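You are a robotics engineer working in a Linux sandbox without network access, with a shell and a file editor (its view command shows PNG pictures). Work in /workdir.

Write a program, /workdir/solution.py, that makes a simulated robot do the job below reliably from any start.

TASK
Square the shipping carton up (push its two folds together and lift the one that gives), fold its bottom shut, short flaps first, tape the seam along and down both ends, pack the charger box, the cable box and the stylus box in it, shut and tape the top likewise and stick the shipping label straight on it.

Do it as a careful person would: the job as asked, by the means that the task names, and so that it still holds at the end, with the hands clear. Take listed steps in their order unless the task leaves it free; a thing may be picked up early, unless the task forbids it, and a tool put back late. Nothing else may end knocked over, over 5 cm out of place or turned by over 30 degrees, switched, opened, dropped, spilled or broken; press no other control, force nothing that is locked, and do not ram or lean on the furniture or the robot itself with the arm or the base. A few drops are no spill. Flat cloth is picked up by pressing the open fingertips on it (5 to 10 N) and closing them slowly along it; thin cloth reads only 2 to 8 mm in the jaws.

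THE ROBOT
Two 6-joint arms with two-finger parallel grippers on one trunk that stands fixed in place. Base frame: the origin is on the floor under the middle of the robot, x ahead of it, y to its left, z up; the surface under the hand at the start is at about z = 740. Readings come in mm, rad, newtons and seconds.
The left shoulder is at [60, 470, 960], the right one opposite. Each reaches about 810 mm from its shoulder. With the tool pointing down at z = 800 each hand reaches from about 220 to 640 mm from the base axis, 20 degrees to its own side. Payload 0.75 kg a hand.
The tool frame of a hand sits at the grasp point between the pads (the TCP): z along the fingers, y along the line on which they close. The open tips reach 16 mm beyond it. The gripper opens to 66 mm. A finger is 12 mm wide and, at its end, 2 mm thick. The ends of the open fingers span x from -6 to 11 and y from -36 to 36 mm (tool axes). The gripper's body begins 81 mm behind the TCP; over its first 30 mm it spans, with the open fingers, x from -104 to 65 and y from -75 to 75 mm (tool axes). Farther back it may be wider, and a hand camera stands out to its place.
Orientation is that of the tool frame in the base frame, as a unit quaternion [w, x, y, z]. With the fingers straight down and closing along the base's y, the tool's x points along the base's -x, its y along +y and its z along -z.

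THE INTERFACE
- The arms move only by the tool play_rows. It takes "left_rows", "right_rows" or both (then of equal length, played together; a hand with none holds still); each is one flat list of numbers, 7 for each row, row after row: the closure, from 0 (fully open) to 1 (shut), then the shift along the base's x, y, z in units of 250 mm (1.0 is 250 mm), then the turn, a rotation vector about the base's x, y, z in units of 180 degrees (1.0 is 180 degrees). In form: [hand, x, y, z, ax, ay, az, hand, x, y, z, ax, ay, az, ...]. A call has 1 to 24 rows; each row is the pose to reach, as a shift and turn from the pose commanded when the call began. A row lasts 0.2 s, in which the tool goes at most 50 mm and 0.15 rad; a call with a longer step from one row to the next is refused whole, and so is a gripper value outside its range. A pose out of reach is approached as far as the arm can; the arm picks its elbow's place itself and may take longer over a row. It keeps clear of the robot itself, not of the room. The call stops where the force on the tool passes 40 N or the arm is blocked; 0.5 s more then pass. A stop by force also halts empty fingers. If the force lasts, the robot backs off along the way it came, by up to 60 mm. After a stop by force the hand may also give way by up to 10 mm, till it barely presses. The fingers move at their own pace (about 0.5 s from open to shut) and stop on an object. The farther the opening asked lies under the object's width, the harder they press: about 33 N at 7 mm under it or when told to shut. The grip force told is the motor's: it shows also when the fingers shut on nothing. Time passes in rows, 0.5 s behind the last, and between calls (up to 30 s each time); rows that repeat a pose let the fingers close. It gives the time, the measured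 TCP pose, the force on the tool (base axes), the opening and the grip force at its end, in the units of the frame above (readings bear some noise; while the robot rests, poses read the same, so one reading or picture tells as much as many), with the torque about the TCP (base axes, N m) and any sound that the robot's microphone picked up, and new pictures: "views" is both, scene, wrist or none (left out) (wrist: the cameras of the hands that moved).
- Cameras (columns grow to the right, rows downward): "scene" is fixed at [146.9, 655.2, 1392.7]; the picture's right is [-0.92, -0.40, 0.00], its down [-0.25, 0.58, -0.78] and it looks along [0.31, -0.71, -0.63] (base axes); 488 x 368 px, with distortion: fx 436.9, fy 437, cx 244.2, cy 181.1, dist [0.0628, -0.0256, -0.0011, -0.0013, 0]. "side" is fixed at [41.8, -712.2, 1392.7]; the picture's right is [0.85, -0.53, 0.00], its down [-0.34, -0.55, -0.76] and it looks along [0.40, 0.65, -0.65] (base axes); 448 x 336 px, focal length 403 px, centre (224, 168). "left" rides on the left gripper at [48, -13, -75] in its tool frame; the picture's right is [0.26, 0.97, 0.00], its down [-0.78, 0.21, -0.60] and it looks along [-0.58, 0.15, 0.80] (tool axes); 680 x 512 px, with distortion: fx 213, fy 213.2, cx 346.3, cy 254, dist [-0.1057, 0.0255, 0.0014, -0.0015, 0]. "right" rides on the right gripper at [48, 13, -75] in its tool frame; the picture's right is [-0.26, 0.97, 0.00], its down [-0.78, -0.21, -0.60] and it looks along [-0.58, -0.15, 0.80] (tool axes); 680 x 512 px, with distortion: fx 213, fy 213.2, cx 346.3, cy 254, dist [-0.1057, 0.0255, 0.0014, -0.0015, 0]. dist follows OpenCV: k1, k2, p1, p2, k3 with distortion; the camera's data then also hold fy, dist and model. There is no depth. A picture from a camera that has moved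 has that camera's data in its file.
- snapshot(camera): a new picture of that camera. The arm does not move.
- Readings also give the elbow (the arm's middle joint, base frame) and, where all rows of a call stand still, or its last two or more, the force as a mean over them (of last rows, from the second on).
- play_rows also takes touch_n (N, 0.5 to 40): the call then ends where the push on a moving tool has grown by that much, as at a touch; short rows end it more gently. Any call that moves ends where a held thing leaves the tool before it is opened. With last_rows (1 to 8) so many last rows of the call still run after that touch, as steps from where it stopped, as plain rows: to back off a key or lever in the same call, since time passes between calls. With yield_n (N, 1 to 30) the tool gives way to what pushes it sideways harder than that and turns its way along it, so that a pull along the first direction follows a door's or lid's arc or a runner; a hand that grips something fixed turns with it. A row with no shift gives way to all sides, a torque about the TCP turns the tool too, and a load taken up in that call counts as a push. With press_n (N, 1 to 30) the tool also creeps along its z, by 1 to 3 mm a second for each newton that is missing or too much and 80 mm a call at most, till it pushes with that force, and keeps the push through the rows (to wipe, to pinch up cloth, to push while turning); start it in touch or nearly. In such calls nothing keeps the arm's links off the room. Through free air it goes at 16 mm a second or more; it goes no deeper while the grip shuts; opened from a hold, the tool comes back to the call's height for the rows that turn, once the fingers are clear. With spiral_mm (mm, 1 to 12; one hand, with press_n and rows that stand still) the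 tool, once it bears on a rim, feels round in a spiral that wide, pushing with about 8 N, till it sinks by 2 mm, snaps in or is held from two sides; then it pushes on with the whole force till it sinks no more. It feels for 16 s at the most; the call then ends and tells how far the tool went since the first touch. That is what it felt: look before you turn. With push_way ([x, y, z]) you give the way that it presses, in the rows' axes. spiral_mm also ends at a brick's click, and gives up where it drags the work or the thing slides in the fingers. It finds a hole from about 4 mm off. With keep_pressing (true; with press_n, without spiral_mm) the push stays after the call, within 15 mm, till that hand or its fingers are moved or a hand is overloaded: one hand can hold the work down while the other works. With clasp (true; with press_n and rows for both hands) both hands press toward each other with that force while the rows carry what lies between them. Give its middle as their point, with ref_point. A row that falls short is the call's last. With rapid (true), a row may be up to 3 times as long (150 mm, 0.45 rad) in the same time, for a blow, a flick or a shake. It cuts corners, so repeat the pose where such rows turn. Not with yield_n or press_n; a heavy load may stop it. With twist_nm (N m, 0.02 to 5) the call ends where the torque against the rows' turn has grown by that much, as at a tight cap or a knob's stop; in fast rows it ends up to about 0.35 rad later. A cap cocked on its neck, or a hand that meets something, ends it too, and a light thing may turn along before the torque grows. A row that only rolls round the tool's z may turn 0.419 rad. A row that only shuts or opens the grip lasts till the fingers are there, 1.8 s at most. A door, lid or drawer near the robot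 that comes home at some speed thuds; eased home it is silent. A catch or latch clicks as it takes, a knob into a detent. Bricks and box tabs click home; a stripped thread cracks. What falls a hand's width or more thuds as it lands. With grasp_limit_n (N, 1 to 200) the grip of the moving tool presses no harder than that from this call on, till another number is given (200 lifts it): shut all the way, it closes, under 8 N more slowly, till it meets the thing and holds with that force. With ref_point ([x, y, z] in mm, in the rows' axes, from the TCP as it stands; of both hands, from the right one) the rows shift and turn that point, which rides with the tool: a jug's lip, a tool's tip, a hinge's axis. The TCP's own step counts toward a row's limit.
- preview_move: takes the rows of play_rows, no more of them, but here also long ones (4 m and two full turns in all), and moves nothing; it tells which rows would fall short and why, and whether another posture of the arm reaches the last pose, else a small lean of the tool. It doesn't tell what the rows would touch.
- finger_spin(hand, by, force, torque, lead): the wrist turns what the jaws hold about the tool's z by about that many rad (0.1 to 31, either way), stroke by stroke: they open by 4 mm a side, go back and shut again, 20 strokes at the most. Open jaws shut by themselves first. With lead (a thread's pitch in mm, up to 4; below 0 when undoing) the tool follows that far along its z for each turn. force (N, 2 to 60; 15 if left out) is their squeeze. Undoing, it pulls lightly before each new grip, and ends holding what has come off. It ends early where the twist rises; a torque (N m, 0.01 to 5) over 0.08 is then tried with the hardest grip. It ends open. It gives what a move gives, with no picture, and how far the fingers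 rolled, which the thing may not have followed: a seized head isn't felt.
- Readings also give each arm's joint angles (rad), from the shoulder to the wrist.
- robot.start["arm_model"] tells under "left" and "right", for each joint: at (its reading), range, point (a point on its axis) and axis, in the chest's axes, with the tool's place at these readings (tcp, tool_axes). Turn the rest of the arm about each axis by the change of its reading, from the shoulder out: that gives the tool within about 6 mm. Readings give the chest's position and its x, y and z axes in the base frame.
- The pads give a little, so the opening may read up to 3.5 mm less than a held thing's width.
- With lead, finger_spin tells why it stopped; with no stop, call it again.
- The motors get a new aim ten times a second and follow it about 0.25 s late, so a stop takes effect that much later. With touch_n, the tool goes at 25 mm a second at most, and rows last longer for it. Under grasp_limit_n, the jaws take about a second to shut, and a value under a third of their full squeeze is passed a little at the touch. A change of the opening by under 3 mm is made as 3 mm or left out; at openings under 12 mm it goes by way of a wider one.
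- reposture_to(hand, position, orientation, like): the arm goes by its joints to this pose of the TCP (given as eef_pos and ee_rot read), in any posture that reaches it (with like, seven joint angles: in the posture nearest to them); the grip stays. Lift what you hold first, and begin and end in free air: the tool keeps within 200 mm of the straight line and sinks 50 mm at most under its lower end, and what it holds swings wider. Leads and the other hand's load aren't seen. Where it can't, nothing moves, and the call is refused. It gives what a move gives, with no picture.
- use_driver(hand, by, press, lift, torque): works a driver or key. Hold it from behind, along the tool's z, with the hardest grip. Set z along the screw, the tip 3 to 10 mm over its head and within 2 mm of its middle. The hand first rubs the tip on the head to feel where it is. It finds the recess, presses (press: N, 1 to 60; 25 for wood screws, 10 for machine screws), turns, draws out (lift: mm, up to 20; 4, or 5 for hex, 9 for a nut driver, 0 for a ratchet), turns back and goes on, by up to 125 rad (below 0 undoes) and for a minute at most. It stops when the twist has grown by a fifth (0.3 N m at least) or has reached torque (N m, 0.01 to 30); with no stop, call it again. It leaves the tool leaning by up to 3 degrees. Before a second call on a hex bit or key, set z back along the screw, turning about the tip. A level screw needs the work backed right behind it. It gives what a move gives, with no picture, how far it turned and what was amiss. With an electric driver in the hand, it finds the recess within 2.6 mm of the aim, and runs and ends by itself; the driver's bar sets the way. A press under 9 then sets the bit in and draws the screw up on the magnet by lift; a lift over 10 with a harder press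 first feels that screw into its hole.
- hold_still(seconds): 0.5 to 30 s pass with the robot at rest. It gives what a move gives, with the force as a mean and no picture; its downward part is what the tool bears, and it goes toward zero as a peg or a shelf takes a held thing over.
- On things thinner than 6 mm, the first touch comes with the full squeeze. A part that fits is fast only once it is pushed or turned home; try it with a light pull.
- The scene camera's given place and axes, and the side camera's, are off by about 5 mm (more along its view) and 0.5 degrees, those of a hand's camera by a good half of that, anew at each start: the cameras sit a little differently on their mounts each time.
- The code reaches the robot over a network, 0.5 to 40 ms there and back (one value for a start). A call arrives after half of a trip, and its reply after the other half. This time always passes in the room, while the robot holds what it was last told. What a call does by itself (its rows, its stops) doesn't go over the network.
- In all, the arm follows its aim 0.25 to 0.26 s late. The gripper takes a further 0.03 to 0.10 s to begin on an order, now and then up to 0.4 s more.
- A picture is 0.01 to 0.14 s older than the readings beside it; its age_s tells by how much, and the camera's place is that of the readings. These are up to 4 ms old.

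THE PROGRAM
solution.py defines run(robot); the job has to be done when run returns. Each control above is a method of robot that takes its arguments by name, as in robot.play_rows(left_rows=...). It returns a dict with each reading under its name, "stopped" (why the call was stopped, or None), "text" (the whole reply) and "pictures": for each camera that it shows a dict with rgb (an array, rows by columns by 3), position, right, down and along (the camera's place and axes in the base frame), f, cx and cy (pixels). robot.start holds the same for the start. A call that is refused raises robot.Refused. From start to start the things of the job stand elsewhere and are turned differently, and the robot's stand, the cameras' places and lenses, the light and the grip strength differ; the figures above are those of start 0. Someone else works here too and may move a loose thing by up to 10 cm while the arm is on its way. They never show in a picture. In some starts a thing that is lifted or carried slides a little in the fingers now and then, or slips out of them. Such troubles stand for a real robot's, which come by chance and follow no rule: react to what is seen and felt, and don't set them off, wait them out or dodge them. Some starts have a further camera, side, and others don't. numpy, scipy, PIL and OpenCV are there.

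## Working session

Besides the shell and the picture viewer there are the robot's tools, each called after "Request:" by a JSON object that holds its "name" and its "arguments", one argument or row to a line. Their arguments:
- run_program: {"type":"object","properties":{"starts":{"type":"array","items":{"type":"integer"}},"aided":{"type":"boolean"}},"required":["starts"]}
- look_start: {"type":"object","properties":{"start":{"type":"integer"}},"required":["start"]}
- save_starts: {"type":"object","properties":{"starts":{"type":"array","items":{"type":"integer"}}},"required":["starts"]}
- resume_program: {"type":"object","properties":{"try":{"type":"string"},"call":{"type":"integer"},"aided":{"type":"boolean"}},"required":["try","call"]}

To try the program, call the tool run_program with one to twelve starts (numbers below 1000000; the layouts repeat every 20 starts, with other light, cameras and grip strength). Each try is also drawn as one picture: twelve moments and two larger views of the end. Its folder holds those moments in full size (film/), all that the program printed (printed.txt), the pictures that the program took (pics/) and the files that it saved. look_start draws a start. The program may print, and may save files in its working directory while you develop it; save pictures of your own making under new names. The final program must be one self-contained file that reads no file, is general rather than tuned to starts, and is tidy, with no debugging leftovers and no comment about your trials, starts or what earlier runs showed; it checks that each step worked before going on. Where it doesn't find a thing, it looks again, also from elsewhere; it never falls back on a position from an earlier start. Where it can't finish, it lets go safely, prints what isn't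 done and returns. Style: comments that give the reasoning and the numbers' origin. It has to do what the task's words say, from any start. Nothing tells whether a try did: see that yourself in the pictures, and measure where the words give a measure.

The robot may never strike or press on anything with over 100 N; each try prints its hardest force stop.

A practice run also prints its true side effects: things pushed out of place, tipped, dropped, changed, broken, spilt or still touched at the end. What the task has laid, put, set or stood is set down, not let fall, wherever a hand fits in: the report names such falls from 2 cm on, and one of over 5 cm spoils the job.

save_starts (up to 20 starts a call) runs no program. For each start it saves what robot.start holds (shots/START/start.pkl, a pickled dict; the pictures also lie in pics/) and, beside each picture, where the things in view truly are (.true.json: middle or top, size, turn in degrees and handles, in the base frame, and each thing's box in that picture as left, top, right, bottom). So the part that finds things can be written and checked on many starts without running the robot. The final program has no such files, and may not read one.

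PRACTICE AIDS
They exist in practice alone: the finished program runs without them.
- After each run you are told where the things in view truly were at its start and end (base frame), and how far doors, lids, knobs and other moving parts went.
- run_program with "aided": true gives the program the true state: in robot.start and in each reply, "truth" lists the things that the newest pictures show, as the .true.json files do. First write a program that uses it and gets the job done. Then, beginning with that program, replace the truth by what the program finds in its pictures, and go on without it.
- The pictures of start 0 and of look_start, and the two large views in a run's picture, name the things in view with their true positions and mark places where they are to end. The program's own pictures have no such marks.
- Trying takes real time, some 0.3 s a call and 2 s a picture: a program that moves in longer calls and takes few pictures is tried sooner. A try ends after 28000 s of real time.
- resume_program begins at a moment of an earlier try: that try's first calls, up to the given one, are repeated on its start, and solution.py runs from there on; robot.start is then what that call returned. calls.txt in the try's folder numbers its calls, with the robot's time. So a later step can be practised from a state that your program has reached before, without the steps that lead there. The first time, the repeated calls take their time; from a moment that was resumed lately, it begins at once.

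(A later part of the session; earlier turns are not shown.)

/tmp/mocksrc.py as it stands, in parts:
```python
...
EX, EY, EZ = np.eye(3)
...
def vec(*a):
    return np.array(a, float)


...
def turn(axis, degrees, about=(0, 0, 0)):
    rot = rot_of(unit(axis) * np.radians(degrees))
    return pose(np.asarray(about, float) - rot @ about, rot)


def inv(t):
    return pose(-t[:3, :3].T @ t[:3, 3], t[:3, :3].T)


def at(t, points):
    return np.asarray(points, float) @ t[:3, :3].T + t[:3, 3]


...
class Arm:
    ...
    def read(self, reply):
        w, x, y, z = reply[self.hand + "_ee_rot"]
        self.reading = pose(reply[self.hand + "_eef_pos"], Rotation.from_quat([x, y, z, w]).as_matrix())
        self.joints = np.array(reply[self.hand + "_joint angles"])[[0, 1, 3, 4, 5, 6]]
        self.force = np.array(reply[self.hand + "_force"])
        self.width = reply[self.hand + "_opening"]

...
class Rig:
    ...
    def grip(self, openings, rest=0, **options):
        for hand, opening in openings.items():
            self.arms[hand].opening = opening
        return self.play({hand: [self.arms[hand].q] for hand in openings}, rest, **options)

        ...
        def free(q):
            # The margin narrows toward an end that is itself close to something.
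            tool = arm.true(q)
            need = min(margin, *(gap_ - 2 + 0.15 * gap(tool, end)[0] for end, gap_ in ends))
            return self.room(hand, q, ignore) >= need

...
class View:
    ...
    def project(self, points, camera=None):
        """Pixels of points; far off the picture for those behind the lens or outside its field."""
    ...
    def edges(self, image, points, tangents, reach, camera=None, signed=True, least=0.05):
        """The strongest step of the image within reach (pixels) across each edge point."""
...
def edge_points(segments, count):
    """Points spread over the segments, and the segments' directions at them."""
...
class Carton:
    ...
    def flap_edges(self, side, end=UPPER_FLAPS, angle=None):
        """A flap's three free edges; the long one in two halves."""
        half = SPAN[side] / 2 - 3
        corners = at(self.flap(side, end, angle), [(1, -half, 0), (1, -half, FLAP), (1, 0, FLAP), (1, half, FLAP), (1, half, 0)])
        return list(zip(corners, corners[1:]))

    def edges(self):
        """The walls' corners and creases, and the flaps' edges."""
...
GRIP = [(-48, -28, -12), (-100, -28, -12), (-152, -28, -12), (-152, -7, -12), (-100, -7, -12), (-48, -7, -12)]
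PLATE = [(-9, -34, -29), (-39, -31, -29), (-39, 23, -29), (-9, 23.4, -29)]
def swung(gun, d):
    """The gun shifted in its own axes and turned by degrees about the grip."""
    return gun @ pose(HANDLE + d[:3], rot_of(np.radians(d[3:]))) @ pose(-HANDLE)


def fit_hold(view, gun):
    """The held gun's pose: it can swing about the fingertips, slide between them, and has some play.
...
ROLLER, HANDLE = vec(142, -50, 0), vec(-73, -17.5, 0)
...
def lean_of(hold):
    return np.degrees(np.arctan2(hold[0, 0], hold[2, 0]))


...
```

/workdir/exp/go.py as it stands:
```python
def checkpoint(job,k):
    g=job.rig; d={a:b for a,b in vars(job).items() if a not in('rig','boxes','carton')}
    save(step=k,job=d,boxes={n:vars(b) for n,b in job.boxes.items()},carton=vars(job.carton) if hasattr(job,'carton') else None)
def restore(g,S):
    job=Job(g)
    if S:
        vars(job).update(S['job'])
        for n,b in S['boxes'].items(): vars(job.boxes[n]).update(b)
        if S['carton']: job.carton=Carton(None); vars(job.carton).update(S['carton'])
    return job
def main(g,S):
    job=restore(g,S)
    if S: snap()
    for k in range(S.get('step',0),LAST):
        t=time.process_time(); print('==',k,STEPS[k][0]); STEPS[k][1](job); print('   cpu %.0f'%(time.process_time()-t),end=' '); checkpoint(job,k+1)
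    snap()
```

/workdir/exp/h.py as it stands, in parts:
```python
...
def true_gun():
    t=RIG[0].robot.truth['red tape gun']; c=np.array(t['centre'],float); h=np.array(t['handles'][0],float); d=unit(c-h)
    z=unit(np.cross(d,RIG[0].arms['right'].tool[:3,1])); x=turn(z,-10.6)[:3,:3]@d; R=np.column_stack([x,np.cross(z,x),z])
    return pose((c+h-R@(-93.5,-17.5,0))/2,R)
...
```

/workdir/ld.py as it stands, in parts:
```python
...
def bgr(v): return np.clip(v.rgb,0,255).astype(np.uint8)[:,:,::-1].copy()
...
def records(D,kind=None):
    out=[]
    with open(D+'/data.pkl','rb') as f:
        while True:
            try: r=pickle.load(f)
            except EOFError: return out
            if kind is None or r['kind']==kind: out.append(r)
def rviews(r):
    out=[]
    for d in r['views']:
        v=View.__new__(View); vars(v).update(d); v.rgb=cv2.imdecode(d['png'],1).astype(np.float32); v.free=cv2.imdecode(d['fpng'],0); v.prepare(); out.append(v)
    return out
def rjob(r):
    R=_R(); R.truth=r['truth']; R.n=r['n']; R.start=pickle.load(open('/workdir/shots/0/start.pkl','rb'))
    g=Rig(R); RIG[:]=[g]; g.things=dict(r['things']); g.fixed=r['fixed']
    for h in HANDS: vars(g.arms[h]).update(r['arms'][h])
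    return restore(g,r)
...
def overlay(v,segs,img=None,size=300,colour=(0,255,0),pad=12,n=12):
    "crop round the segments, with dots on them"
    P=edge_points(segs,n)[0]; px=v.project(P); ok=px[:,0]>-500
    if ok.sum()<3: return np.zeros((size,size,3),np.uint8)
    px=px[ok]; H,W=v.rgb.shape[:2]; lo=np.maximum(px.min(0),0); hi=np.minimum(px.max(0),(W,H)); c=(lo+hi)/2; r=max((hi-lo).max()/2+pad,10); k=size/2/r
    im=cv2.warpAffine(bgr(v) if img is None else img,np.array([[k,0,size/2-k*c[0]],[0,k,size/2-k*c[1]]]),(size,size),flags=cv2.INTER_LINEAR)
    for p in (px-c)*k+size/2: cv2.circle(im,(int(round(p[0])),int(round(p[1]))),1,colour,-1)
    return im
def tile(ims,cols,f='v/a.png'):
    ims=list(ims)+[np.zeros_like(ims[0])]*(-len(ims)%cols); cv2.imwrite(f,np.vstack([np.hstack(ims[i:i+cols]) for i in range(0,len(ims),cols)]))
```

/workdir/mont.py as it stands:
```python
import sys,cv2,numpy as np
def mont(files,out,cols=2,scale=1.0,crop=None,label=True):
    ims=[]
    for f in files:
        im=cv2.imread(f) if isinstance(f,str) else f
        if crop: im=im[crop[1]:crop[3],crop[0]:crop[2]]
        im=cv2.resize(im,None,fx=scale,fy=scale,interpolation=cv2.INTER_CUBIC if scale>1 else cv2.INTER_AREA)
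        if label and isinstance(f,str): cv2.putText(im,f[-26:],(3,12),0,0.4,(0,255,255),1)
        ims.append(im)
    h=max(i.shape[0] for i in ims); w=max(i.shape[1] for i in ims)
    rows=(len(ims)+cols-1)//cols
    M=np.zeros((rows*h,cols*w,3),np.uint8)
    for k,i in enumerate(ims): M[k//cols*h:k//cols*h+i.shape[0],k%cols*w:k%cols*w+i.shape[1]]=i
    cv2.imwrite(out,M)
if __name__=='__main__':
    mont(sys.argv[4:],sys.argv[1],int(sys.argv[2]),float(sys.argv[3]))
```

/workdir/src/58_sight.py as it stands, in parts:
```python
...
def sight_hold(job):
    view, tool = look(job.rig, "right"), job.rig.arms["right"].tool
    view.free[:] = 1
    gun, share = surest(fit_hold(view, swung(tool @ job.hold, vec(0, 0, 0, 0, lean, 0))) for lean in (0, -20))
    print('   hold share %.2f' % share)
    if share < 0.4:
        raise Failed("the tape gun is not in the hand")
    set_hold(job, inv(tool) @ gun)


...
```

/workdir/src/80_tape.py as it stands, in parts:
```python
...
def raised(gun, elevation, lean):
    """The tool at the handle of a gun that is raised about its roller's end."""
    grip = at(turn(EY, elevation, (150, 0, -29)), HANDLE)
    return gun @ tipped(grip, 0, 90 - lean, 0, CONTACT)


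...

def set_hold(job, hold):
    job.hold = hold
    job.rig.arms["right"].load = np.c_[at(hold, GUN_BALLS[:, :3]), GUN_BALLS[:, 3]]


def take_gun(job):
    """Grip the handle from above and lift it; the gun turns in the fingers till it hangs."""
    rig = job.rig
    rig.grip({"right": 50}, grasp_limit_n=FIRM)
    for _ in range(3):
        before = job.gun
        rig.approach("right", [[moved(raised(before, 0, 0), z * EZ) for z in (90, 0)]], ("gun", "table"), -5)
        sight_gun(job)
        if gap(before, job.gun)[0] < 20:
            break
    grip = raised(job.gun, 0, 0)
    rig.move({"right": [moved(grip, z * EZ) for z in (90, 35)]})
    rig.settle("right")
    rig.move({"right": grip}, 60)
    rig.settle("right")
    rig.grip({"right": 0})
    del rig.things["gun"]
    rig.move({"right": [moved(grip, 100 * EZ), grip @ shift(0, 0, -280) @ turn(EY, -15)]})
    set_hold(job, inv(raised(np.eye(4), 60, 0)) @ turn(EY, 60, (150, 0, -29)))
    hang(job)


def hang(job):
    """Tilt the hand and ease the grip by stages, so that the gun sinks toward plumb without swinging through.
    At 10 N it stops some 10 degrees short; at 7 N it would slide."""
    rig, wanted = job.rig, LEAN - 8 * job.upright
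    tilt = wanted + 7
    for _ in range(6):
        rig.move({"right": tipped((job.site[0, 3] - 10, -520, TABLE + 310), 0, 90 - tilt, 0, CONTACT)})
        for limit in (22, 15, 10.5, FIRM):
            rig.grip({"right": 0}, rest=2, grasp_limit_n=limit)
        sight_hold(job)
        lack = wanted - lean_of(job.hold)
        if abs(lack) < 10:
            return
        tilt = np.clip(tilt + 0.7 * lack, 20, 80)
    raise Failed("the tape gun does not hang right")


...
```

Request:
{"name": "run_program", "arguments": {
  "starts": [0],
  "aided": true
}}

```text
start 0: the program ran to its end; ended at 495 s after 247 calls; force stops 0; side effects: ship gun is still touched; picture: runs/081_start0/film.png
truly, at the start (base frame, mm): shipping carton middle [375.0, -110.0, 742.0], turned -92.0 degrees; charger box middle [419.0, 226.0, 758.0], turned 76.0 degrees; shipping carton inside top [331.0, -108.0, 818.0], turned -92.0 degrees; cable box middle [403.0, 78.0, 752.0], turned -49.0 degrees; stylus box middle [281.0, 178.0, 751.0], turned -80.0 degrees; shipping label middle [585.0, 111.0, 815.0], turned -67.0 degrees; shipping carton left bottom flap middle [292.0, -72.0, 748.0], turned to 0.0 degrees (shut 90.0, open 0.0); shipping carton front bottom flap middle [287.0, -107.0, 742.0], turned to 0.0 degrees (shut 90.0, open 0.0); shipping carton left wall middle [377.0, -75.0, 748.0], turned to 2.0 degrees (shut 90.0, open 0.0); shipping carton back bottom flap middle [281.0, -257.0, 751.0], turned to 0.0 degrees (shut 90.0, open 0.0); shipping carton back wall middle [369.0, -260.0, 751.0], turned to 178.0 degrees (shut 90.0, open 0.0); shipping carton left top flap middle [461.0, -78.0, 748.0], turned to 0.0 degrees (shut 90.0, open 0.0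); shipping carton right bottom flap middle [283.0, -292.0, 744.0], turned to -0.0 degrees (shut 90.0, open 0.0); shipping carton front top flap middle [464.0, -114.0, 742.0], turned to 0.0 degrees (shut 90.0, open 0.0); shipping carton right wall middle [368.0, -295.0, 744.0], turned to 2.0 degrees (shut 90.0, open 0.0); shipping carton back top flap middle [458.0, -263.0, 751.0], turned to 0.0 degrees (shut 90.0, open 0.0)
truly, at the end (base frame, mm): shipping carton middle [298.0, -219.0, 866.0], turned -82.0 degrees; charger box middle [419.0, 226.0, 758.0], turned 76.0 degrees; shipping carton inside top [374.0, -207.0, 911.0], turned -82.0 degrees; cable box middle [292.0, 262.0, 752.0], turned -90.0 degrees; stylus box middle [351.0, 243.0, 751.0], turned -90.0 degrees; shipping label middle [585.0, 111.0, 815.0], turned -67.0 degrees; red tape gun middle [380.0, -498.0, 962.0], turned 1.0 degrees; shipping carton right wall middle [391.0, -320.0, 866.0], turned to 88.2 degrees (shut 90.0, open 0.0); shipping carton right bottom flap middle [386.0, -282.0, 912.0], turned to 91.1 degrees (shut 90.0, open 0.0); shipping carton front bottom flap middle [328.0, -214.0, 941.0], turned to 51.5 degrees (shut 90.0, open 0.0); shipping carton right top flap middle [391.0, -320.0, 782.0], turned to -0.0 degrees (shut 90.0, open 0.0); shipping carton back bottom flap middle [421.0, -205.0, 941.0], turned to 51.3 degrees (shut 90.0, open 0.0); shipping carton back wall middle [451.0, -200.0, 866.0], turned to 91.8 degrees (shut 90.0, open 0.0); shipping carton left bottom flap middle [363.0, -137.0, 913.0], turned to 90.1 degrees (shut 90.0, open 0.0); shipping carton front top flap middle [299.0, -218.0, 778.0], turned to 1.8 degrees (shut 90.0, open 0.0); shipping carton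 back top flap middle [449.0, -201.0, 778.0], turned to 2.1 degrees (shut 90.0, open 0.0)
truly, parts that move: shipping carton left bottom flap turns from 90 (shut) to 0 (open) degrees: 0 at the start, 0 to 148.8 on the way, 90.1 at the end; shipping carton front bottom flap turns from 90 (shut) to 0 (open) degrees: 0 at the start, -0.1 to 90.3 on the way, 51.5 at the end; shipping carton left wall turns from 90 (shut) to 0 (open) degrees: 2 at the start, 2 to 134.8 on the way, 88.2 at the end; shipping carton back bottom flap turns from 90 (shut) to 0 (open) degrees: 0 at the start, -2.6 to 90.4 on the way, 51.3 at the end; shipping carton back wall turns from 90 (shut) to 0 (open) degrees: 178 at the start, 45.2 to 178 on the way, 91.8 at the end; shipping carton left top flap turns from 90 (shut) to 0 (open) degrees: 0 at the start, 0 to 0 on the way, 0 at the end; shipping carton right bottom flap turns from 90 (shut) to 0 (open) degrees: -0 at the start, -0 to 150.4 on the way, 91.1 at the end; shipping carton front top flap turns from 90 (shut) to 0 (open) degrees: 0 at the start, 0 to 1.8 on the way, 1.8 at the end
EXC
```

```bash
cd /workdir && ./o | cut -c1-260 | tail -90
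```

```text
   gun share 0.73
   stylus box share 0.38
   cable box share 0.80
   charger box share 0.76
#73 survey front 249 left 444 err 5 -3 -0.4 | err 2 -6 -0.3 | err 3 -6 -0.6 | err 4 7 -0.3 | err 6 3 -1.2 | err -2 -8 0.4
   cpu 19 saved at 73
== 1 making room
site [ 385. -212.] flat [ 377.7 -188.1] -2.358122012635696 place [ 377.7 -188.1] -2.358122012635696 7.926875817990663
   carry left stylus box (0, -1) 0 merits 15 8 [360. 240.]
   stylus box share 0.65
#76 sight_box err 4 7 -0.4 (160, 32, 22)
   stylus box share 0.81
#79 sight_box err 4 7 -0.4 (160, 32, 22)
   carry left cable box (0, -1) 0 merits 15 12 [300. 260.]
   cable box share 0.91
#90 sight_box err 7 3 -0.2 (96, 45, 24)
   cable box share 0.86
#94 sight_box err 6 3 -0.4 (96, 45, 24)
   flat share 0.87
#108 sight_flat err 5 -3 -0.4
   cpu 2 saved at 108
== 2 squaring the carton
   approach left 7 of 12 gap 25 [0.9 0.6 1.7 0.9 0.4 0.3]
   approach right 0 of 2 gap 102 [ 0.   0.2  2.2  0.7  0.9 -0.4]
   pushed [  -3.6 -185.5    8.7] up 12.8 apart 371.1
   lifted [   3.6 -173.4   60.5] apart 364.3
#126 23 l[402   9 754] e[16  9  7] F[-7 26 20] w0 r[ 379 -342  832] e[  3 -12  -2] F[ -4 -13  -6] w66 C [ 385 -111  742] y-93 t0 wall 22,22 b:0,0,0,0 t:0,0?,0,0
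#127 90 l[396  11 753] e[10  5  7] F[ 4  2 -2] w0 r[ 386 -214  930] e[ 6 -6  5] F[ -6 -12   9] w66 C [ 384 -114  743] y-92 t1 wall 92,92 b:0,0,0,0 t:0,0?,0,0
#130 134 l[391 161 880] e[-2  2 -3] F[ 5 -5 -4] w0 r[388 -94 879] e[2 0 2] F[-8 -7  1] w66 C [ 381 -110  742] y-92 t0 wall 134,134 b:0,0,0,0 t:0,0?,0,0
   carton share 0.77
#137 sight_carton [ 384. -128.  818.] y-2 err [ 5 -4  0  0  0  0] skew -9 (-9) [-1  1 -3  2] ([ 0  0 -3  0])
   cpu 1 saved at 137
== 3 standing it up
   approach right 5 of 8 gap 8 [ 1.7  0.3  2.3 -1.5  1.3  1.1]
   cpu 0 saved at 148
== 4 folding the bottom shut
   carton share 0.73
#154 sight_carton [ 373. -206.  866.] y10 err [ 4 -4  0  0  0  0] skew -16 (-16) [1 0 2 3] ([0 0 0 0])
   approach right 3 of 4 gap 187 [ 0.3  0.2  1.4  0.5  1.4 -1.5]
   approach left 10 of 12 gap 114 [1.1 0.4 1.7 0.5 0.3 0.9]
   carton share 0.78
#173 sight_carton [ 384. -211.  866.] y11 err [ 4 -4  0  0  0  0] skew -2 (-1) [2 1 2 3] ([1 0 0 0])
   approach left 2 of 6 gap 164 [ 1.   0.5  1.2  0.4  0.8 -0.6]
   approach right 1 of 4 gap 162 [-0.   0.1  1.8  0.8  1.5  1.2]
#179 pushed l e[ 6 -2 19] F[  8 -10  11] r e[1 3 4] F[3 1 9] C [ 381 -206  866] [ 0  0 11] skew -2 [[1, 92, 0, 98], [1, 0, 0, 0]] mf1
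   carton share 0.83
#187 sight_carton [ 384. -209.  866.] y11 err [ 3 -3  0  0  0  0] skew -2 (-2) [ 3 54  0 56] ([ 1 51  0 55])
   approach right 2 of 4 gap 135 [0.8 0.4 1.2 0.1 1.5 0.6]
#192 down l e[-1  1  1] F[2 0 0] r e[0 1 3] F[ -8 -10   3] C [ 381 -206  866] [ 0  0 11] skew -2 [[1, 140, 0, 55], [2, 0, 0, 0]] mf1
#193 pinched l e[-1  1  1] F[ 3 -1  0] r e[0 3 3] F[ -8 -10   3] C [ 380 -196  866] [ 0  0 11] skew -2 [[1, 148, 0, 55], [2, 0, 0, 0]] mf1
   carton share 0.79
#202 sight_carton [ 384. -198.  866.] y11 err [ 3 -3  0  0  0  0] skew -3 (-2) [ 3 88  0 56] ([ 1 90  0 55])
   approach right 1 of 4 gap 135 [0.4 0.1 1.6 0.  1.5 0.3]
#206 down l e[-1  1  0] F[ 6 -2  2] r e[0 2 2] F[ 2  4 10] C [ 381 -194  866] [ 0  0 11] skew -2 [[1, 90, 0, 138], [2, 0, 0, 0]] mf1
#207 pinched l e[-1  1  0] F[ 6 -3  2] r e[0 0 0] F[-2 -1  6] C [ 382 -204  866] [ 0  0 11] skew -3 [[1, 90, 0, 149], [1, 0, 0, 0]] mf1
   carton share 0.80
#216 sight_carton [ 385. -208.  866.] y11 err [ 4 -3  0  0  0  0] skew -3 (-3) [ 3 88  1 92] ([ 1 90  0 93])
   approach left 0 of 16 gap 135 [ 1.3  0.6  1.1 -0.4  0.6  0.4]
   approach right 1 of 36 gap 170 [ 0.4  0.5  1.2  0.8  1.5 -0.1]
#225 pushed l e[ 3 -4 17] F[ 1 -6 12] r e[1 2 5] F[ 4 -1  8] C [ 376 -209  866] [0 0 8] skew -2 [[90, 90, 90, 91], [4, 0, 1, 0]] mf1
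   carton share 0.78
#233 sight_carton [ 378. -213.  866.] y9 err [ 4 -3  0  0  0  0] skew -2 (-2) [52 88 50 91] ([51 90 52 91])
   cpu 6 saved at 233
== 5 taping the bottom
   approach right 0 of 1 gap 162 [-0.3  0.4  1.6  0.   1.1 -0.6]
   gun share 0.79
#237 sight_gun err -1 -6 -0.5
   hold share 0.21
Traceback (most recent call last):
  File "solution.py", line 2205, in run
    try: main(g,S)
         ~~~~^^^^^
  File "solution.py", line 2262, in main
    t=time.process_time(); print('==',k,STEPS[k][0]); STEPS[k][1](job); print('   cpu %.0f'%(time.process_time()-t),end=' '); checkpoint(job,k+1)
                                                      ~~~~~~~~~~~^^^^^
  File "solution.py", line 1978, in tape
    take_gun(job)
    ~~~~~~~~^^^^^
  File "solution.py", line 1840, in take_gun
    hang(job)
    ~~~~^^^^^
  File "solution.py", line 1852, in hang
    sight_hold(job)
    ~~~~~~~~~~^^^^^
  File "solution.py", line 2295, in g
    try: r=f(job,*a)
           ~^^^^^^^^
  File "solution.py", line 1307, in sight_hold
    raise Failed("the tape gun is not in the hand")
<run_path>.Failed: the tape gun is not in the hand
```

```bash
cd /workdir && cat > /tmp/h1.py <<'E'
import sys; sys.path.insert(0,'/workdir')
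from ld import *
D=sys.argv[1]
r=records(D,'sight_hold')[-1]; job=rjob(r); v=rviews(r)[0]; v.free[:]=1
tool=job.rig.arms['right'].tool; G=true_gun()
print('true lean',lean_of(inv(tool)@G),'guess',lean_of(job.hold),'handle',at(inv(tool)@G,HANDLE))
im=bgr(v)
def draw(g,col):
    segs=list(zip(GRIP,GRIP[1:]))+list(zip(PLATE,PLATE[1:]))
    for p in v.project(at(g,edge_points(segs,12)[0])): cv2.circle(im,(int(p[0]),int(p[1])),1,col,-1)
draw(G,(0,255,0))
for lean in (0,-20,-40,20):
    g,s=fit_hold(v,swung(tool@job.hold,vec(0,0,0,0,lean,0))); print(lean,lean_of(inv(tool)@swung(tool@job.hold,vec(0,0,0,0,lean,0))),lean_of(inv(tool)@g),s)
    if lean==0: draw(g,(255,0,0))
cv2.imwrite('v/a.png',im)
E
python3 /tmp/h1.py runs/081_start0
```

```text
true lean 46.69728604276827 guess -30.00000000000001 handle [12.   2.9 11.8]
0 -29.999999999999996 -40.96942592572224 0.2077922077922078
-20 -50.00000000000001 -49.73753649237877 0.14893617021276595
-40 -70.00000000000003 -121.57638519460231 0.25263157894736843
20 -9.999999999999995 44.59129381921588 0.6477272727272727
```

```bash
cd /workdir && python3 - <<'E'
import re
p='src/80_tape.py'; s=open(p).read()
s=s.replace('''def set_hold(job, hold):''','''def leaning(lean):
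    """The gun in the tool's frame."""
    return inv(raised(np.eye(4), 90, lean)) @ turn(EY, 90, (150, 0, -29))


def set_hold(job, hold):''')
s=s.replace('''    set_hold(job, inv(raised(np.eye(4), 60, 0)) @ turn(EY, 60, (150, 0, -29)))
''','')
s=s.replace('''            rig.grip({"right": 0}, rest=2, grasp_limit_n=limit)
        sight_hold(job)''','''            rig.grip({"right": 0}, rest=2, grasp_limit_n=limit)
        set_hold(job, leaning(tilt - 10))
        sight_hold(job)''')
open(p,'w').write(s)
p='src/58_sight.py'; s=open(p).read()
s=s.replace("for lean in (0, -20))","for lean in (0, -20, 20))")
open(p,'w').write(s)
E
./go 13 runs/081_start0/state_233.pkl; ls runs/081_start0
```

```text
calls.txt
data.pkl
film
film.png
log.pkl
out.txt
pics
printed.txt
solution.py
state_108.pkl
state_137.pkl
state_148.pkl
state_233.pkl
state_73.pkl
```

Request:
{"name": "resume_program", "arguments": {
  "try": "081_start0",
  "call": 233,
  "aided": true
}}

```text
start 0: the program ran to its end; ended at 791 s after 191 calls; force stops 0; side effects: ship carton back top is still touched; ship carton front top is still touched; ship carton left top is still touched; picture: runs/082_start0/film.png
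truly, at the start (base frame, mm): shipping carton middle [375.0, -110.0, 742.0], turned -92.0 degrees; charger box middle [419.0, 226.0, 758.0], turned 76.0 degrees; shipping carton inside top [331.0, -108.0, 818.0], turned -92.0 degrees; cable box middle [403.0, 78.0, 752.0], turned -49.0 degrees; stylus box middle [281.0, 178.0, 751.0], turned -80.0 degrees; shipping label middle [585.0, 111.0, 815.0], turned -67.0 degrees; shipping carton left bottom flap middle [292.0, -72.0, 748.0], turned to 0.0 degrees (shut 90.0, open 0.0); shipping carton front bottom flap middle [287.0, -107.0, 742.0], turned to 0.0 degrees (shut 90.0, open 0.0); shipping carton left wall middle [377.0, -75.0, 748.0], turned to 2.0 degrees (shut 90.0, open 0.0); shipping carton back bottom flap middle [281.0, -257.0, 751.0], turned to 0.0 degrees (shut 90.0, open 0.0); shipping carton back wall middle [369.0, -260.0, 751.0], turned to 178.0 degrees (shut 90.0, open 0.0); shipping carton left top flap middle [461.0, -78.0, 748.0], turned to 0.0 degrees (shut 90.0, open 0.0); shipping carton right bottom flap middle [283.0, -292.0, 744.0], turned to -0.0 degrees (shut 90.0, open 0.0); shipping carton front top flap middle [464.0, -114.0, 742.0], turned to 0.0 degrees (shut 90.0, open 0.0); shipping carton right wall middle [368.0, -295.0, 744.0], turned to 2.0 degrees (shut 90.0, open 0.0); shipping carton back top flap middle [458.0, -263.0, 751.0], turned to 0.0 degrees (shut 90.0, open 0.0)
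truly, at the end (base frame, mm): shipping carton middle [450.0, -164.0, 792.0], turned -53.0 degrees; charger box middle [419.0, 226.0, 758.0], turned 76.0 degrees; cable box middle [292.0, 262.0, 752.0], turned -90.0 degrees; stylus box middle [351.0, 243.0, 751.0], turned -90.0 degrees; shipping label middle [585.0, 111.0, 815.0], turned -67.0 degrees; shipping carton front top flap middle [478.0, -144.0, 860.0], turned to -63.2 degrees (shut 90.0, open 0.0); shipping carton back top flap middle [314.0, -273.0, 875.0], turned to -33.2 degrees (shut 90.0, open 0.0); shipping carton back wall middle [330.0, -260.0, 792.0], turned to 91.8 degrees (shut 90.0, open 0.0); shipping carton left top flap middle [325.0, -125.0, 877.0], turned to 3.5 degrees (shut 90.0, open 0.0); shipping carton left wall middle [323.0, -123.0, 792.0], turned to 88.2 degrees (shut 90.0, open 0.0); shipping carton right top flap middle [458.0, -302.0, 877.0], turned to -1.8 degrees (shut 90.0, open 0.0); shipping carton front bottom flap middle [420.0, -187.0, 742.0], turned to 90.2 degrees (shut 90.0, open 0.0); shipping carton left bottom flap middle [347.0, -153.0, 746.0], turned to 89.9 degrees (shut 90.0, open 0.0); shipping carton right wall middle [457.0, -302.0, 792.0], turned to 88.2 degrees (shut 90.0, open 0.0); shipping carton right bottom flap middle [434.0, -272.0, 746.0], turned to 89.9 degrees (shut 90.0, open 0.0); leaflet middle [772.0, -196.0, 873.0], turned -91.0 degrees
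truly, parts that move: shipping carton left bottom flap turns from 90 (shut) to 0 (open) degrees: 0 at the start, 0 to 148.8 on the way, 89.9 at the end; shipping carton front bottom flap turns from 90 (shut) to 0 (open) degrees: 0 at the start, -0.1 to 90.4 on the way, 90.2 at the end; shipping carton left wall turns from 90 (shut) to 0 (open) degrees: 2 at the start, 2 to 134.8 on the way, 88.2 at the end; shipping carton back bottom flap turns from 90 (shut) to 0 (open) degrees: 0 at the start, -2.6 to 90.4 on the way, 90.2 at the end; shipping carton back wall turns from 90 (shut) to 0 (open) degrees: 178 at the start, 45.2 to 178 on the way, 91.8 at the end; shipping carton left top flap turns from 90 (shut) to 0 (open) degrees: 0 at the start, -14.7 to 3.5 on the way, 3.5 at the end; shipping carton right bottom flap turns from 90 (shut) to 0 (open) degrees: -0 at the start, -0 to 150.4 on the way, 89.9 at the end; shipping carton front top flap turns from 90 (shut) to 0 (open) degrees: 0 at the start, -63.2 to 1.9 on the way, -63.2 at the end
EXC
```

```bash
cd /workdir && ./o | cut -c1-240 | grep -v "share\|approach" | tail -90; ./o | grep share | tr '\n' ' ' | sed 's/ share//g; s/  */ /g'
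```

```text
#29 ('steer', 0, 30, 25) roller [-4. -2. 21.] phi 24 lean -1 play 0 e [ 1.  2. -9.] C [ 374. -210.] 8 
#31 sight_hold lean 43.2 (43.5) handle [ 9.  1. 15.] roller err [-1. -5.  5.]
#31 ('steer', 0, 30, 25) roller [-5. -5. 28.] phi 24 lean -1 play -0 e [  1.   1. -11.] C [ 374. -210.] 8 
#33 sight_hold lean 43.3 (43.7) handle [ 9.  1. 15.] roller err [-1. -6.  6.]
#33 ('steer', 0, 30, 25) roller [-6. -3. 31.] phi 25 lean -1 play -0 e [  2.   1. -11.] C [ 374. -210.] 8 
#34 (0, -4, 25) roller [ 2.  8. 11.] phi 27 lean 1 play -0 e [-2.  1. 12.] C [ 374. -210.] 8 rip
#35 (-109, -4, 10) roller [  4. -87.  12.] phi 15 lean 2 play 2 e [-3.  3. 13.] C [ 374. -210.] 8 rip, rip
#36 sight_hold lean 43.5 (44.6) handle [ 9.  1. 15.] roller err [-0. -5.  7.]
#37 (-115, -4, 10) roller [   7. -102.   12.] phi 13 lean 2 play 2 e [-2.  3. 14.] C [ 374. -210.] 8 
#39 (-139, 4, 78) roller [  -6. -143.  -18.] phi 73 lean -1 play -2 e [-2.  1. -4.] C [ 374. -210.] 8 
#41 sight_hold lean 43.8 (43.4) handle [12.  0. 17.] roller err [-3. -1.  2.]
#41 ('steer', -134, -4, 78) roller [  -3. -137.  -25.] phi 73 lean -1 play -3 e [-2.  2. -3.] C [ 374. -210.] 8 
#43 sight_hold lean 44.0 (44.0) handle [12.  0. 17.] roller err [-4. -3.  3.]
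#43 ('steer', -134, -4, 78) roller [  -2. -136.   -7.] phi 78 lean -1 play -2 e [-2.  2. -4.] C [ 374. -210.] 8 
#45 sight_hold lean 44.0 (44.3) handle [12.  0. 18.] roller err [-4. -2.  4.]
#45 ('steer', -134, -4, 78) roller [  -1. -137.   -6.] phi 78 lean -0 play -2 e [-1.  1. -5.] C [ 374. -210.] 8 
#46 (-113, 0, 78) roller [   4. -126.  -13.] phi 78 lean 1 play -2 e [-1. -5. -4.] C [ 374. -207.] 8 rip
#47 (-113, -46, 78) roller [  -1. -125.  -53.] phi 76 lean 2 play -3 e [ 0. -3. -2.] C [ 376. -204.] 10 rip
#48 (-243, -45, 40) roller [ -10. -244.  -57.] phi 40 lean 0 play -2 e [-2.  1. -8.] C [ 376. -204.] 10 snap
#49 (-223, 60, 20) roller [  -7. -230.   46.] phi 20 lean -0 play -3 e [ 2. -2. -8.] C [ 376. -204.] 10 
#56 sight_carton [ 380. -208.  866.] y10 err [ 3 -4  0  0  0  0] skew -2 (-2) [87 90 88 91] ([90 91 90 91])
#58 (153, 35, 0) roller [ -4. 153.  21.] phi -1 lean -1 play -3 e [-0.  2. -8.] C [ 376. -204.] 10 
#60 sight_hold lean 43.7 (44.2) handle [17.  0. 22.] roller err [-0. -5.  6.]
#60 ('steer', 145, -48, 0) roller [ -7. 145. -66.] phi -1 lean -1 play -2 e [ -0.   2. -12.] C [ 376. -204.] 10 
#62 sight_hold lean 43.8 (44.0) handle [17. -0. 22.] roller err [-0. -5.  4.]
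#62 ('steer', 145, -48, 0) roller [ -7. 142. -50.] phi -1 lean -1 play -2 e [ -1.   3. -15.] C [ 376. -204.] 10 
#64 sight_hold lean 43.8 (44.0) handle [17.  0. 22.] roller err [ 0. -5.  5.]
#64 ('steer', 145, -48, 0) roller [ -6. 142. -48.] phi -1 lean -1 play -2 e [ -1.   2. -15.] C [ 376. -204.] 10 
#66 sight_hold lean 43.7 (43.4) handle [16. -0. 22.] roller err [-0. -5.  3.]
#66 ('steer', 145, -48, 0) roller [ -4. 141. -44.] phi -1 lean -1 play -3 e [ -1.   2. -12.] C [ 376. -204.] 10 
#73 (119, -36, 0, 6) roller [ -6. 127. -47.] phi -1 lean -0 play 1 e [ -3.   5. -10.] C [ 378. -207.] 9 
#74 (119, -36, 0, 9) roller [ -8. 127. -42.] phi -2 lean 0 play 2 e [-6.  6. -6.] C [ 378. -207.] 10 
#75 (119, -36, 0, 12) roller [ -9. 125. -42.] phi -2 lean 0 play 4 e [-6.  6. -6.] C [ 378. -207.] 10 rip
#76 (119, 7, 0, 14) roller [ -8. 124.   2.] phi -3 lean 0 play 6 e [-7.  7. -6.] C [ 379. -207.] 10 rip
#77 (103, 26, 0, 12) roller [-2. 77. 21.] phi -10 lean 0 play 0 e [ -1.   5. -12.] C [ 379. -207.] 10 
#78 (103, -4, 0, 9) roller [-1. 78. 11.] phi -7 lean 1 play -1 e [-2. -2. 12.] C [ 379. -207.] 10 rip
#82 sight_carton [ 383. -210.  866.] y9 err [ 5 -3  0  0  0  0] skew -1 (-2) [90 90 90 90] ([90 91 90 91])
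#84 (-109, -4, 10) roller [  3. -73.  12.] phi 18 lean 1 play 2 e [-3.  4. 14.] C [ 379. -207.] 10 rip, rip
#85 sight_hold lean 44.8 (44.8) handle [18.  1. 23.] roller err [-1. -7.  4.]
#86 (-115, -4, 10) roller [  5. -97.  12.] phi 13 lean 2 play 2 e [-4.  3. 14.] C [ 379. -207.] 10 rip
#92 (-139, 4, 78) roller [  -4. -139.  -10.] phi 76 lean -1 play -0 e [-2.  2. -5.] C [ 378. -208.] 9 
#94 sight_hold lean 45.4 (45.1) handle [18.  1. 24.] roller err [-4. -0.  2.]
#94 ('steer', -134, -4, 78) roller [  -4. -136.  -18.] phi 75 lean -1 play -1 e [-2.  1. -3.] C [ 378. -208.] 9 
#96 sight_hold lean 45.4 (45.3) handle [19.  1. 24.] roller err [-4. -1.  2.]
#96 ('steer', -134, -4, 78) roller [   1. -135.   -9.] phi 77 lean -0 play -1 e [-2.  2. -5.] C [ 378. -208.] 9 
#98 sight_hold lean 45.5 (44.8) handle [18.  0. 24.] roller err [-4. -3.  1.]
#98 ('steer', -134, -4, 78) roller [   3. -135.   -6.] phi 78 lean 0 play -0 e [-2.  1. -5.] C [ 378. -208.] 9 
#99 (-113, 0, 78) roller [   3. -125.  -19.] phi 75 lean 2 play -3 e [-1. -4. -5.] C [ 379. -206.] 10 rip
#100 (-113, -45, 78) roller [   4. -126.  -64.] phi 74 lean 3 play -3 e [-0. -4. -2.] C [ 379. -205.] 10 rip
#101 (-243, -45, 40) roller [  -5. -255.  -59.] phi 37 lean 1 play -3 e [-1. -0. -9.] C [ 379. -205.] 10 snap
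#102 (-223, 60, 20) roller [  -5. -238.   51.] phi 18 lean -0 play -3 e [ 1. -2. -8.] C [ 379. -205.] 10 
#116 sight_carton [ 383. -208.  866.] y10 err [ 4 -3  0  0  0  0] skew -2 (-2) [90 90 90 90] ([90 92 90 91])
   gaps []
   cpu 7 saved at 349
== 6 turning it over
#125 sight_carton [ 384. -209.  866.] y10 err [ 4 -2  0  0  0  0] skew -2 (-2) [90 90 90 90] ([90 92 90 91])
#132 in l e[ 1 -5 26] F[ 2 -3 16] r e[ 1 -4 -4] F[ 10  -6 -12] C [ 380 -207  867] [ 0  0 10] skew -2 [[90, 92, 90, 91], [0, 0, 0, 28]] mf1
#133 pinched l e[ 1 -5 26] F[ 1 -2 16] r e[ 1 -4 -4] F[ 8 -6 -8] C [ 379 -207  867] [ 0  0 10] skew -2 [[90, 92, 90, 91], [0, 0, 0, 26]] mf1
#137 tip l[ 315  370 1113] e[ 0  1 -4] F[ 6 -3  2] w0 r[ 348 -307  897] e[ 2 -1  1] F[-10   1   6] w2 C [ 438 -209  901] y-95 t176 wall 88,88 b:90,90,90,90 t:0,24,-3,2
#140 pinned l[ 442 -126  915] e[ 3 -6 35] F[ 2 -6 16] w0 r[ 349 -307  896] e[ 3 -1  1] F[-4  0  6] w2 C [ 441 -210  896] y-95 t179 wall 88,88 b:90,90,90,90 t:0,25,-2,1
#141 open l[ 442 -126  914] e[ 3 -6 34] F[ 2 -6 16] w0 r[ 349 -307  898] e[ 3 -1  3] F[-4 -3  9] w13 C [ 443 -209  895] y-95 t180 wall 88,88 b:90,90,90,90 t:0,24,-1,1
#142 out l[ 442 -126  914] e[ 2 -6 34] F[ 1 -4 16] w0 r[ 367 -346  895] e[ 0 -2  0] F[-11   2   6] w14 C [ 453 -209  895] y-90 t180 wall 88,88 b:90,90,90,90 t:0,6,-1,1?
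#150 sight_carton [ 457. -216.  818.] y179 err [ 4 -5  0  1  0  0] skew 2 (-2) [-3  0  4 11] ([-1  0  1  7])
   cpu 2 saved at 394
== 7 opening the top
#167 sight_carton [ 381. -210.  792.] y9 err [ 3 -3  0  0  0 -1] skew 1 (-2) [-2  0  4  8] ([-1  0  1  7])
  #175 SLID shipping carton [454.0, -192.0, 792.0] -81.0 -> [465.0, -175.0, 792.0] -59.0 since 174
#175 pushed l e[32  6 19] F[13 -2 11] r e[-1  4 12] F[-18  -6  11] C [ 400 -216  792] [ 0  0 32] skew -2 [[-39, -14, -21, -10], [90, 90, 90, 90]] mf3
#183 sight_carton [ 405. -220.  792.] y28 err [ 4 -2  0  0  0 -1] skew 1 (-2) [-17   2  -8  -1] ([-20   1  -9  -2])
  #190 SLID shipping carton [468.0, -180.0, 792.0] -62.0 -> [450.0, -164.0, 792.0] -53.0 since 189
#190 pushed l e[22  5 15] F[ 2 20  8] r e[-1  1  4] F[-23 -10   2] C [ 390 -212  792] [ 0  0 38] skew -2 [[-63, 3, -32, -2], [90, 90, 90, 90]] mf3
Traceback (most recent call last):
  File "solution.py", line 2210, in run
    try: main(g,S)
         ~~~~^^^^^
  File "solution.py", line 2267, in main
    t=time.process_time(); print('==',k,STEPS[k][0]); STEPS[k][1](job); print('   cpu %.0f'%(time.process_time()-t),end=' '); checkpoint(job,k+1)
                                                      ~~~~~~~~~~~^^^^^
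  File "solution.py", line 1727, in splay
    push_flaps(job, (NEAR, FAR), angle, 0.58 * (angle + 11), dwell=2)
    ~~~~~~~~~~^^^^^^^^^^^^^^^^^^^^^^^^^^^^^^^^^^^^^^^^^^^^^^^^^^^^^^^
  File "solution.py", line 1664, in push_flaps
    rig.move({hand: run[:back - 1:-1] + [moved(run[back], 60 * EZ)] for hand, run in runs.items()}, 90)
    ~~~~~~~~^^^^^^^^^^^^^^^^^^^^^^^^^^^^^^^^^^^^^^^^^^^^^^^^^^^^^^^^^^^^^^^^^^^^^^^^^^^^^^^^^^^^^^^^^^^
  File "solution.py", line 457, in move
    if not self.line(waypoints, speed, rest, **options):
           ~~~~~~~~~^^^^^^^^^^^^^^^^^^^^^^^^^^^^^^^^^^^
  File "solution.py", line 392, in line
    raise Failed("a move lies out of the arm's reach")
<run_path>.Failed: a move lies out of the arm's reach
 gun 0.79 hold 0.77 carton 0.77 hold 0.73 hold 0.73 hold 0.74 hold 0.68 hold 0.73 hold 0.69 hold 0.71 carton 0.72 hold 0.77 hold 0.70 hold 0.74 hold 0.73 carton 0.71 hold 0.76 hold 0.71 hold 0.71 hold 0.68 carton 0.66 carton 0.62 carton 0.76 carton 0.71 carton 0.34 carton 0.77 
```

View /workdir/runs/082_start0/film.png

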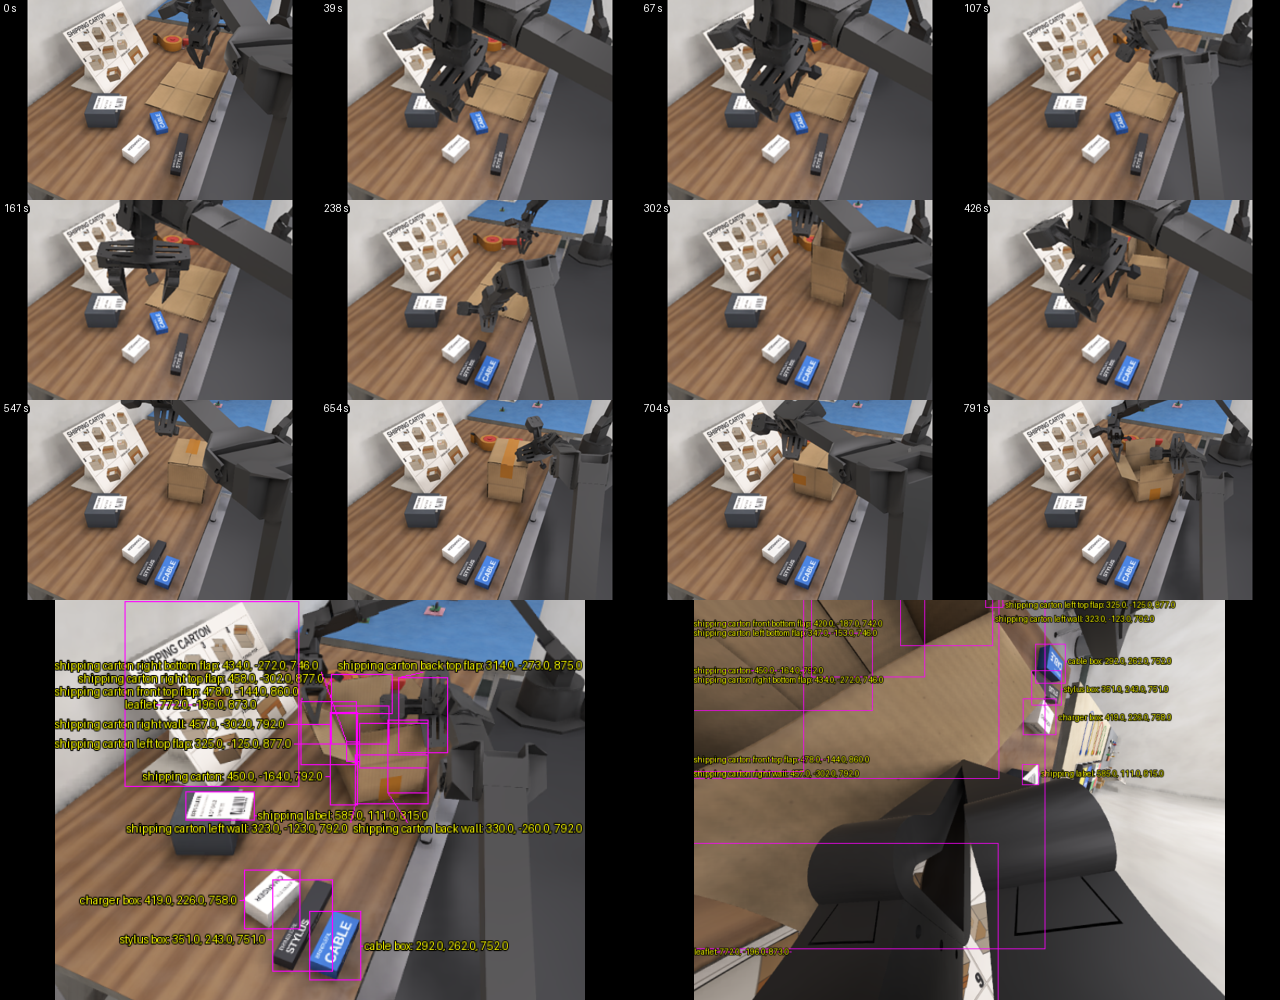

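```bash
cd /workdir && cat > /tmp/tp.py <<'E'
import sys; sys.path.insert(0,'/workdir')
from ld import *
D=sys.argv[1]; n=int(sys.argv[2])
r=[r for r in records(D,'sight_carton') if r['n']==n][0]; job=rjob(r); V=rviews(r); c=job.carton
tile([overlay(v,[e for k in range(4) for e in c.flap_edges(k)]+c.edges()[:3],size=500,n=2,pad=25) for v in V],2)
E
python3 /tmp/tp.py runs/082_start0 116
```

```text
(no output)
```

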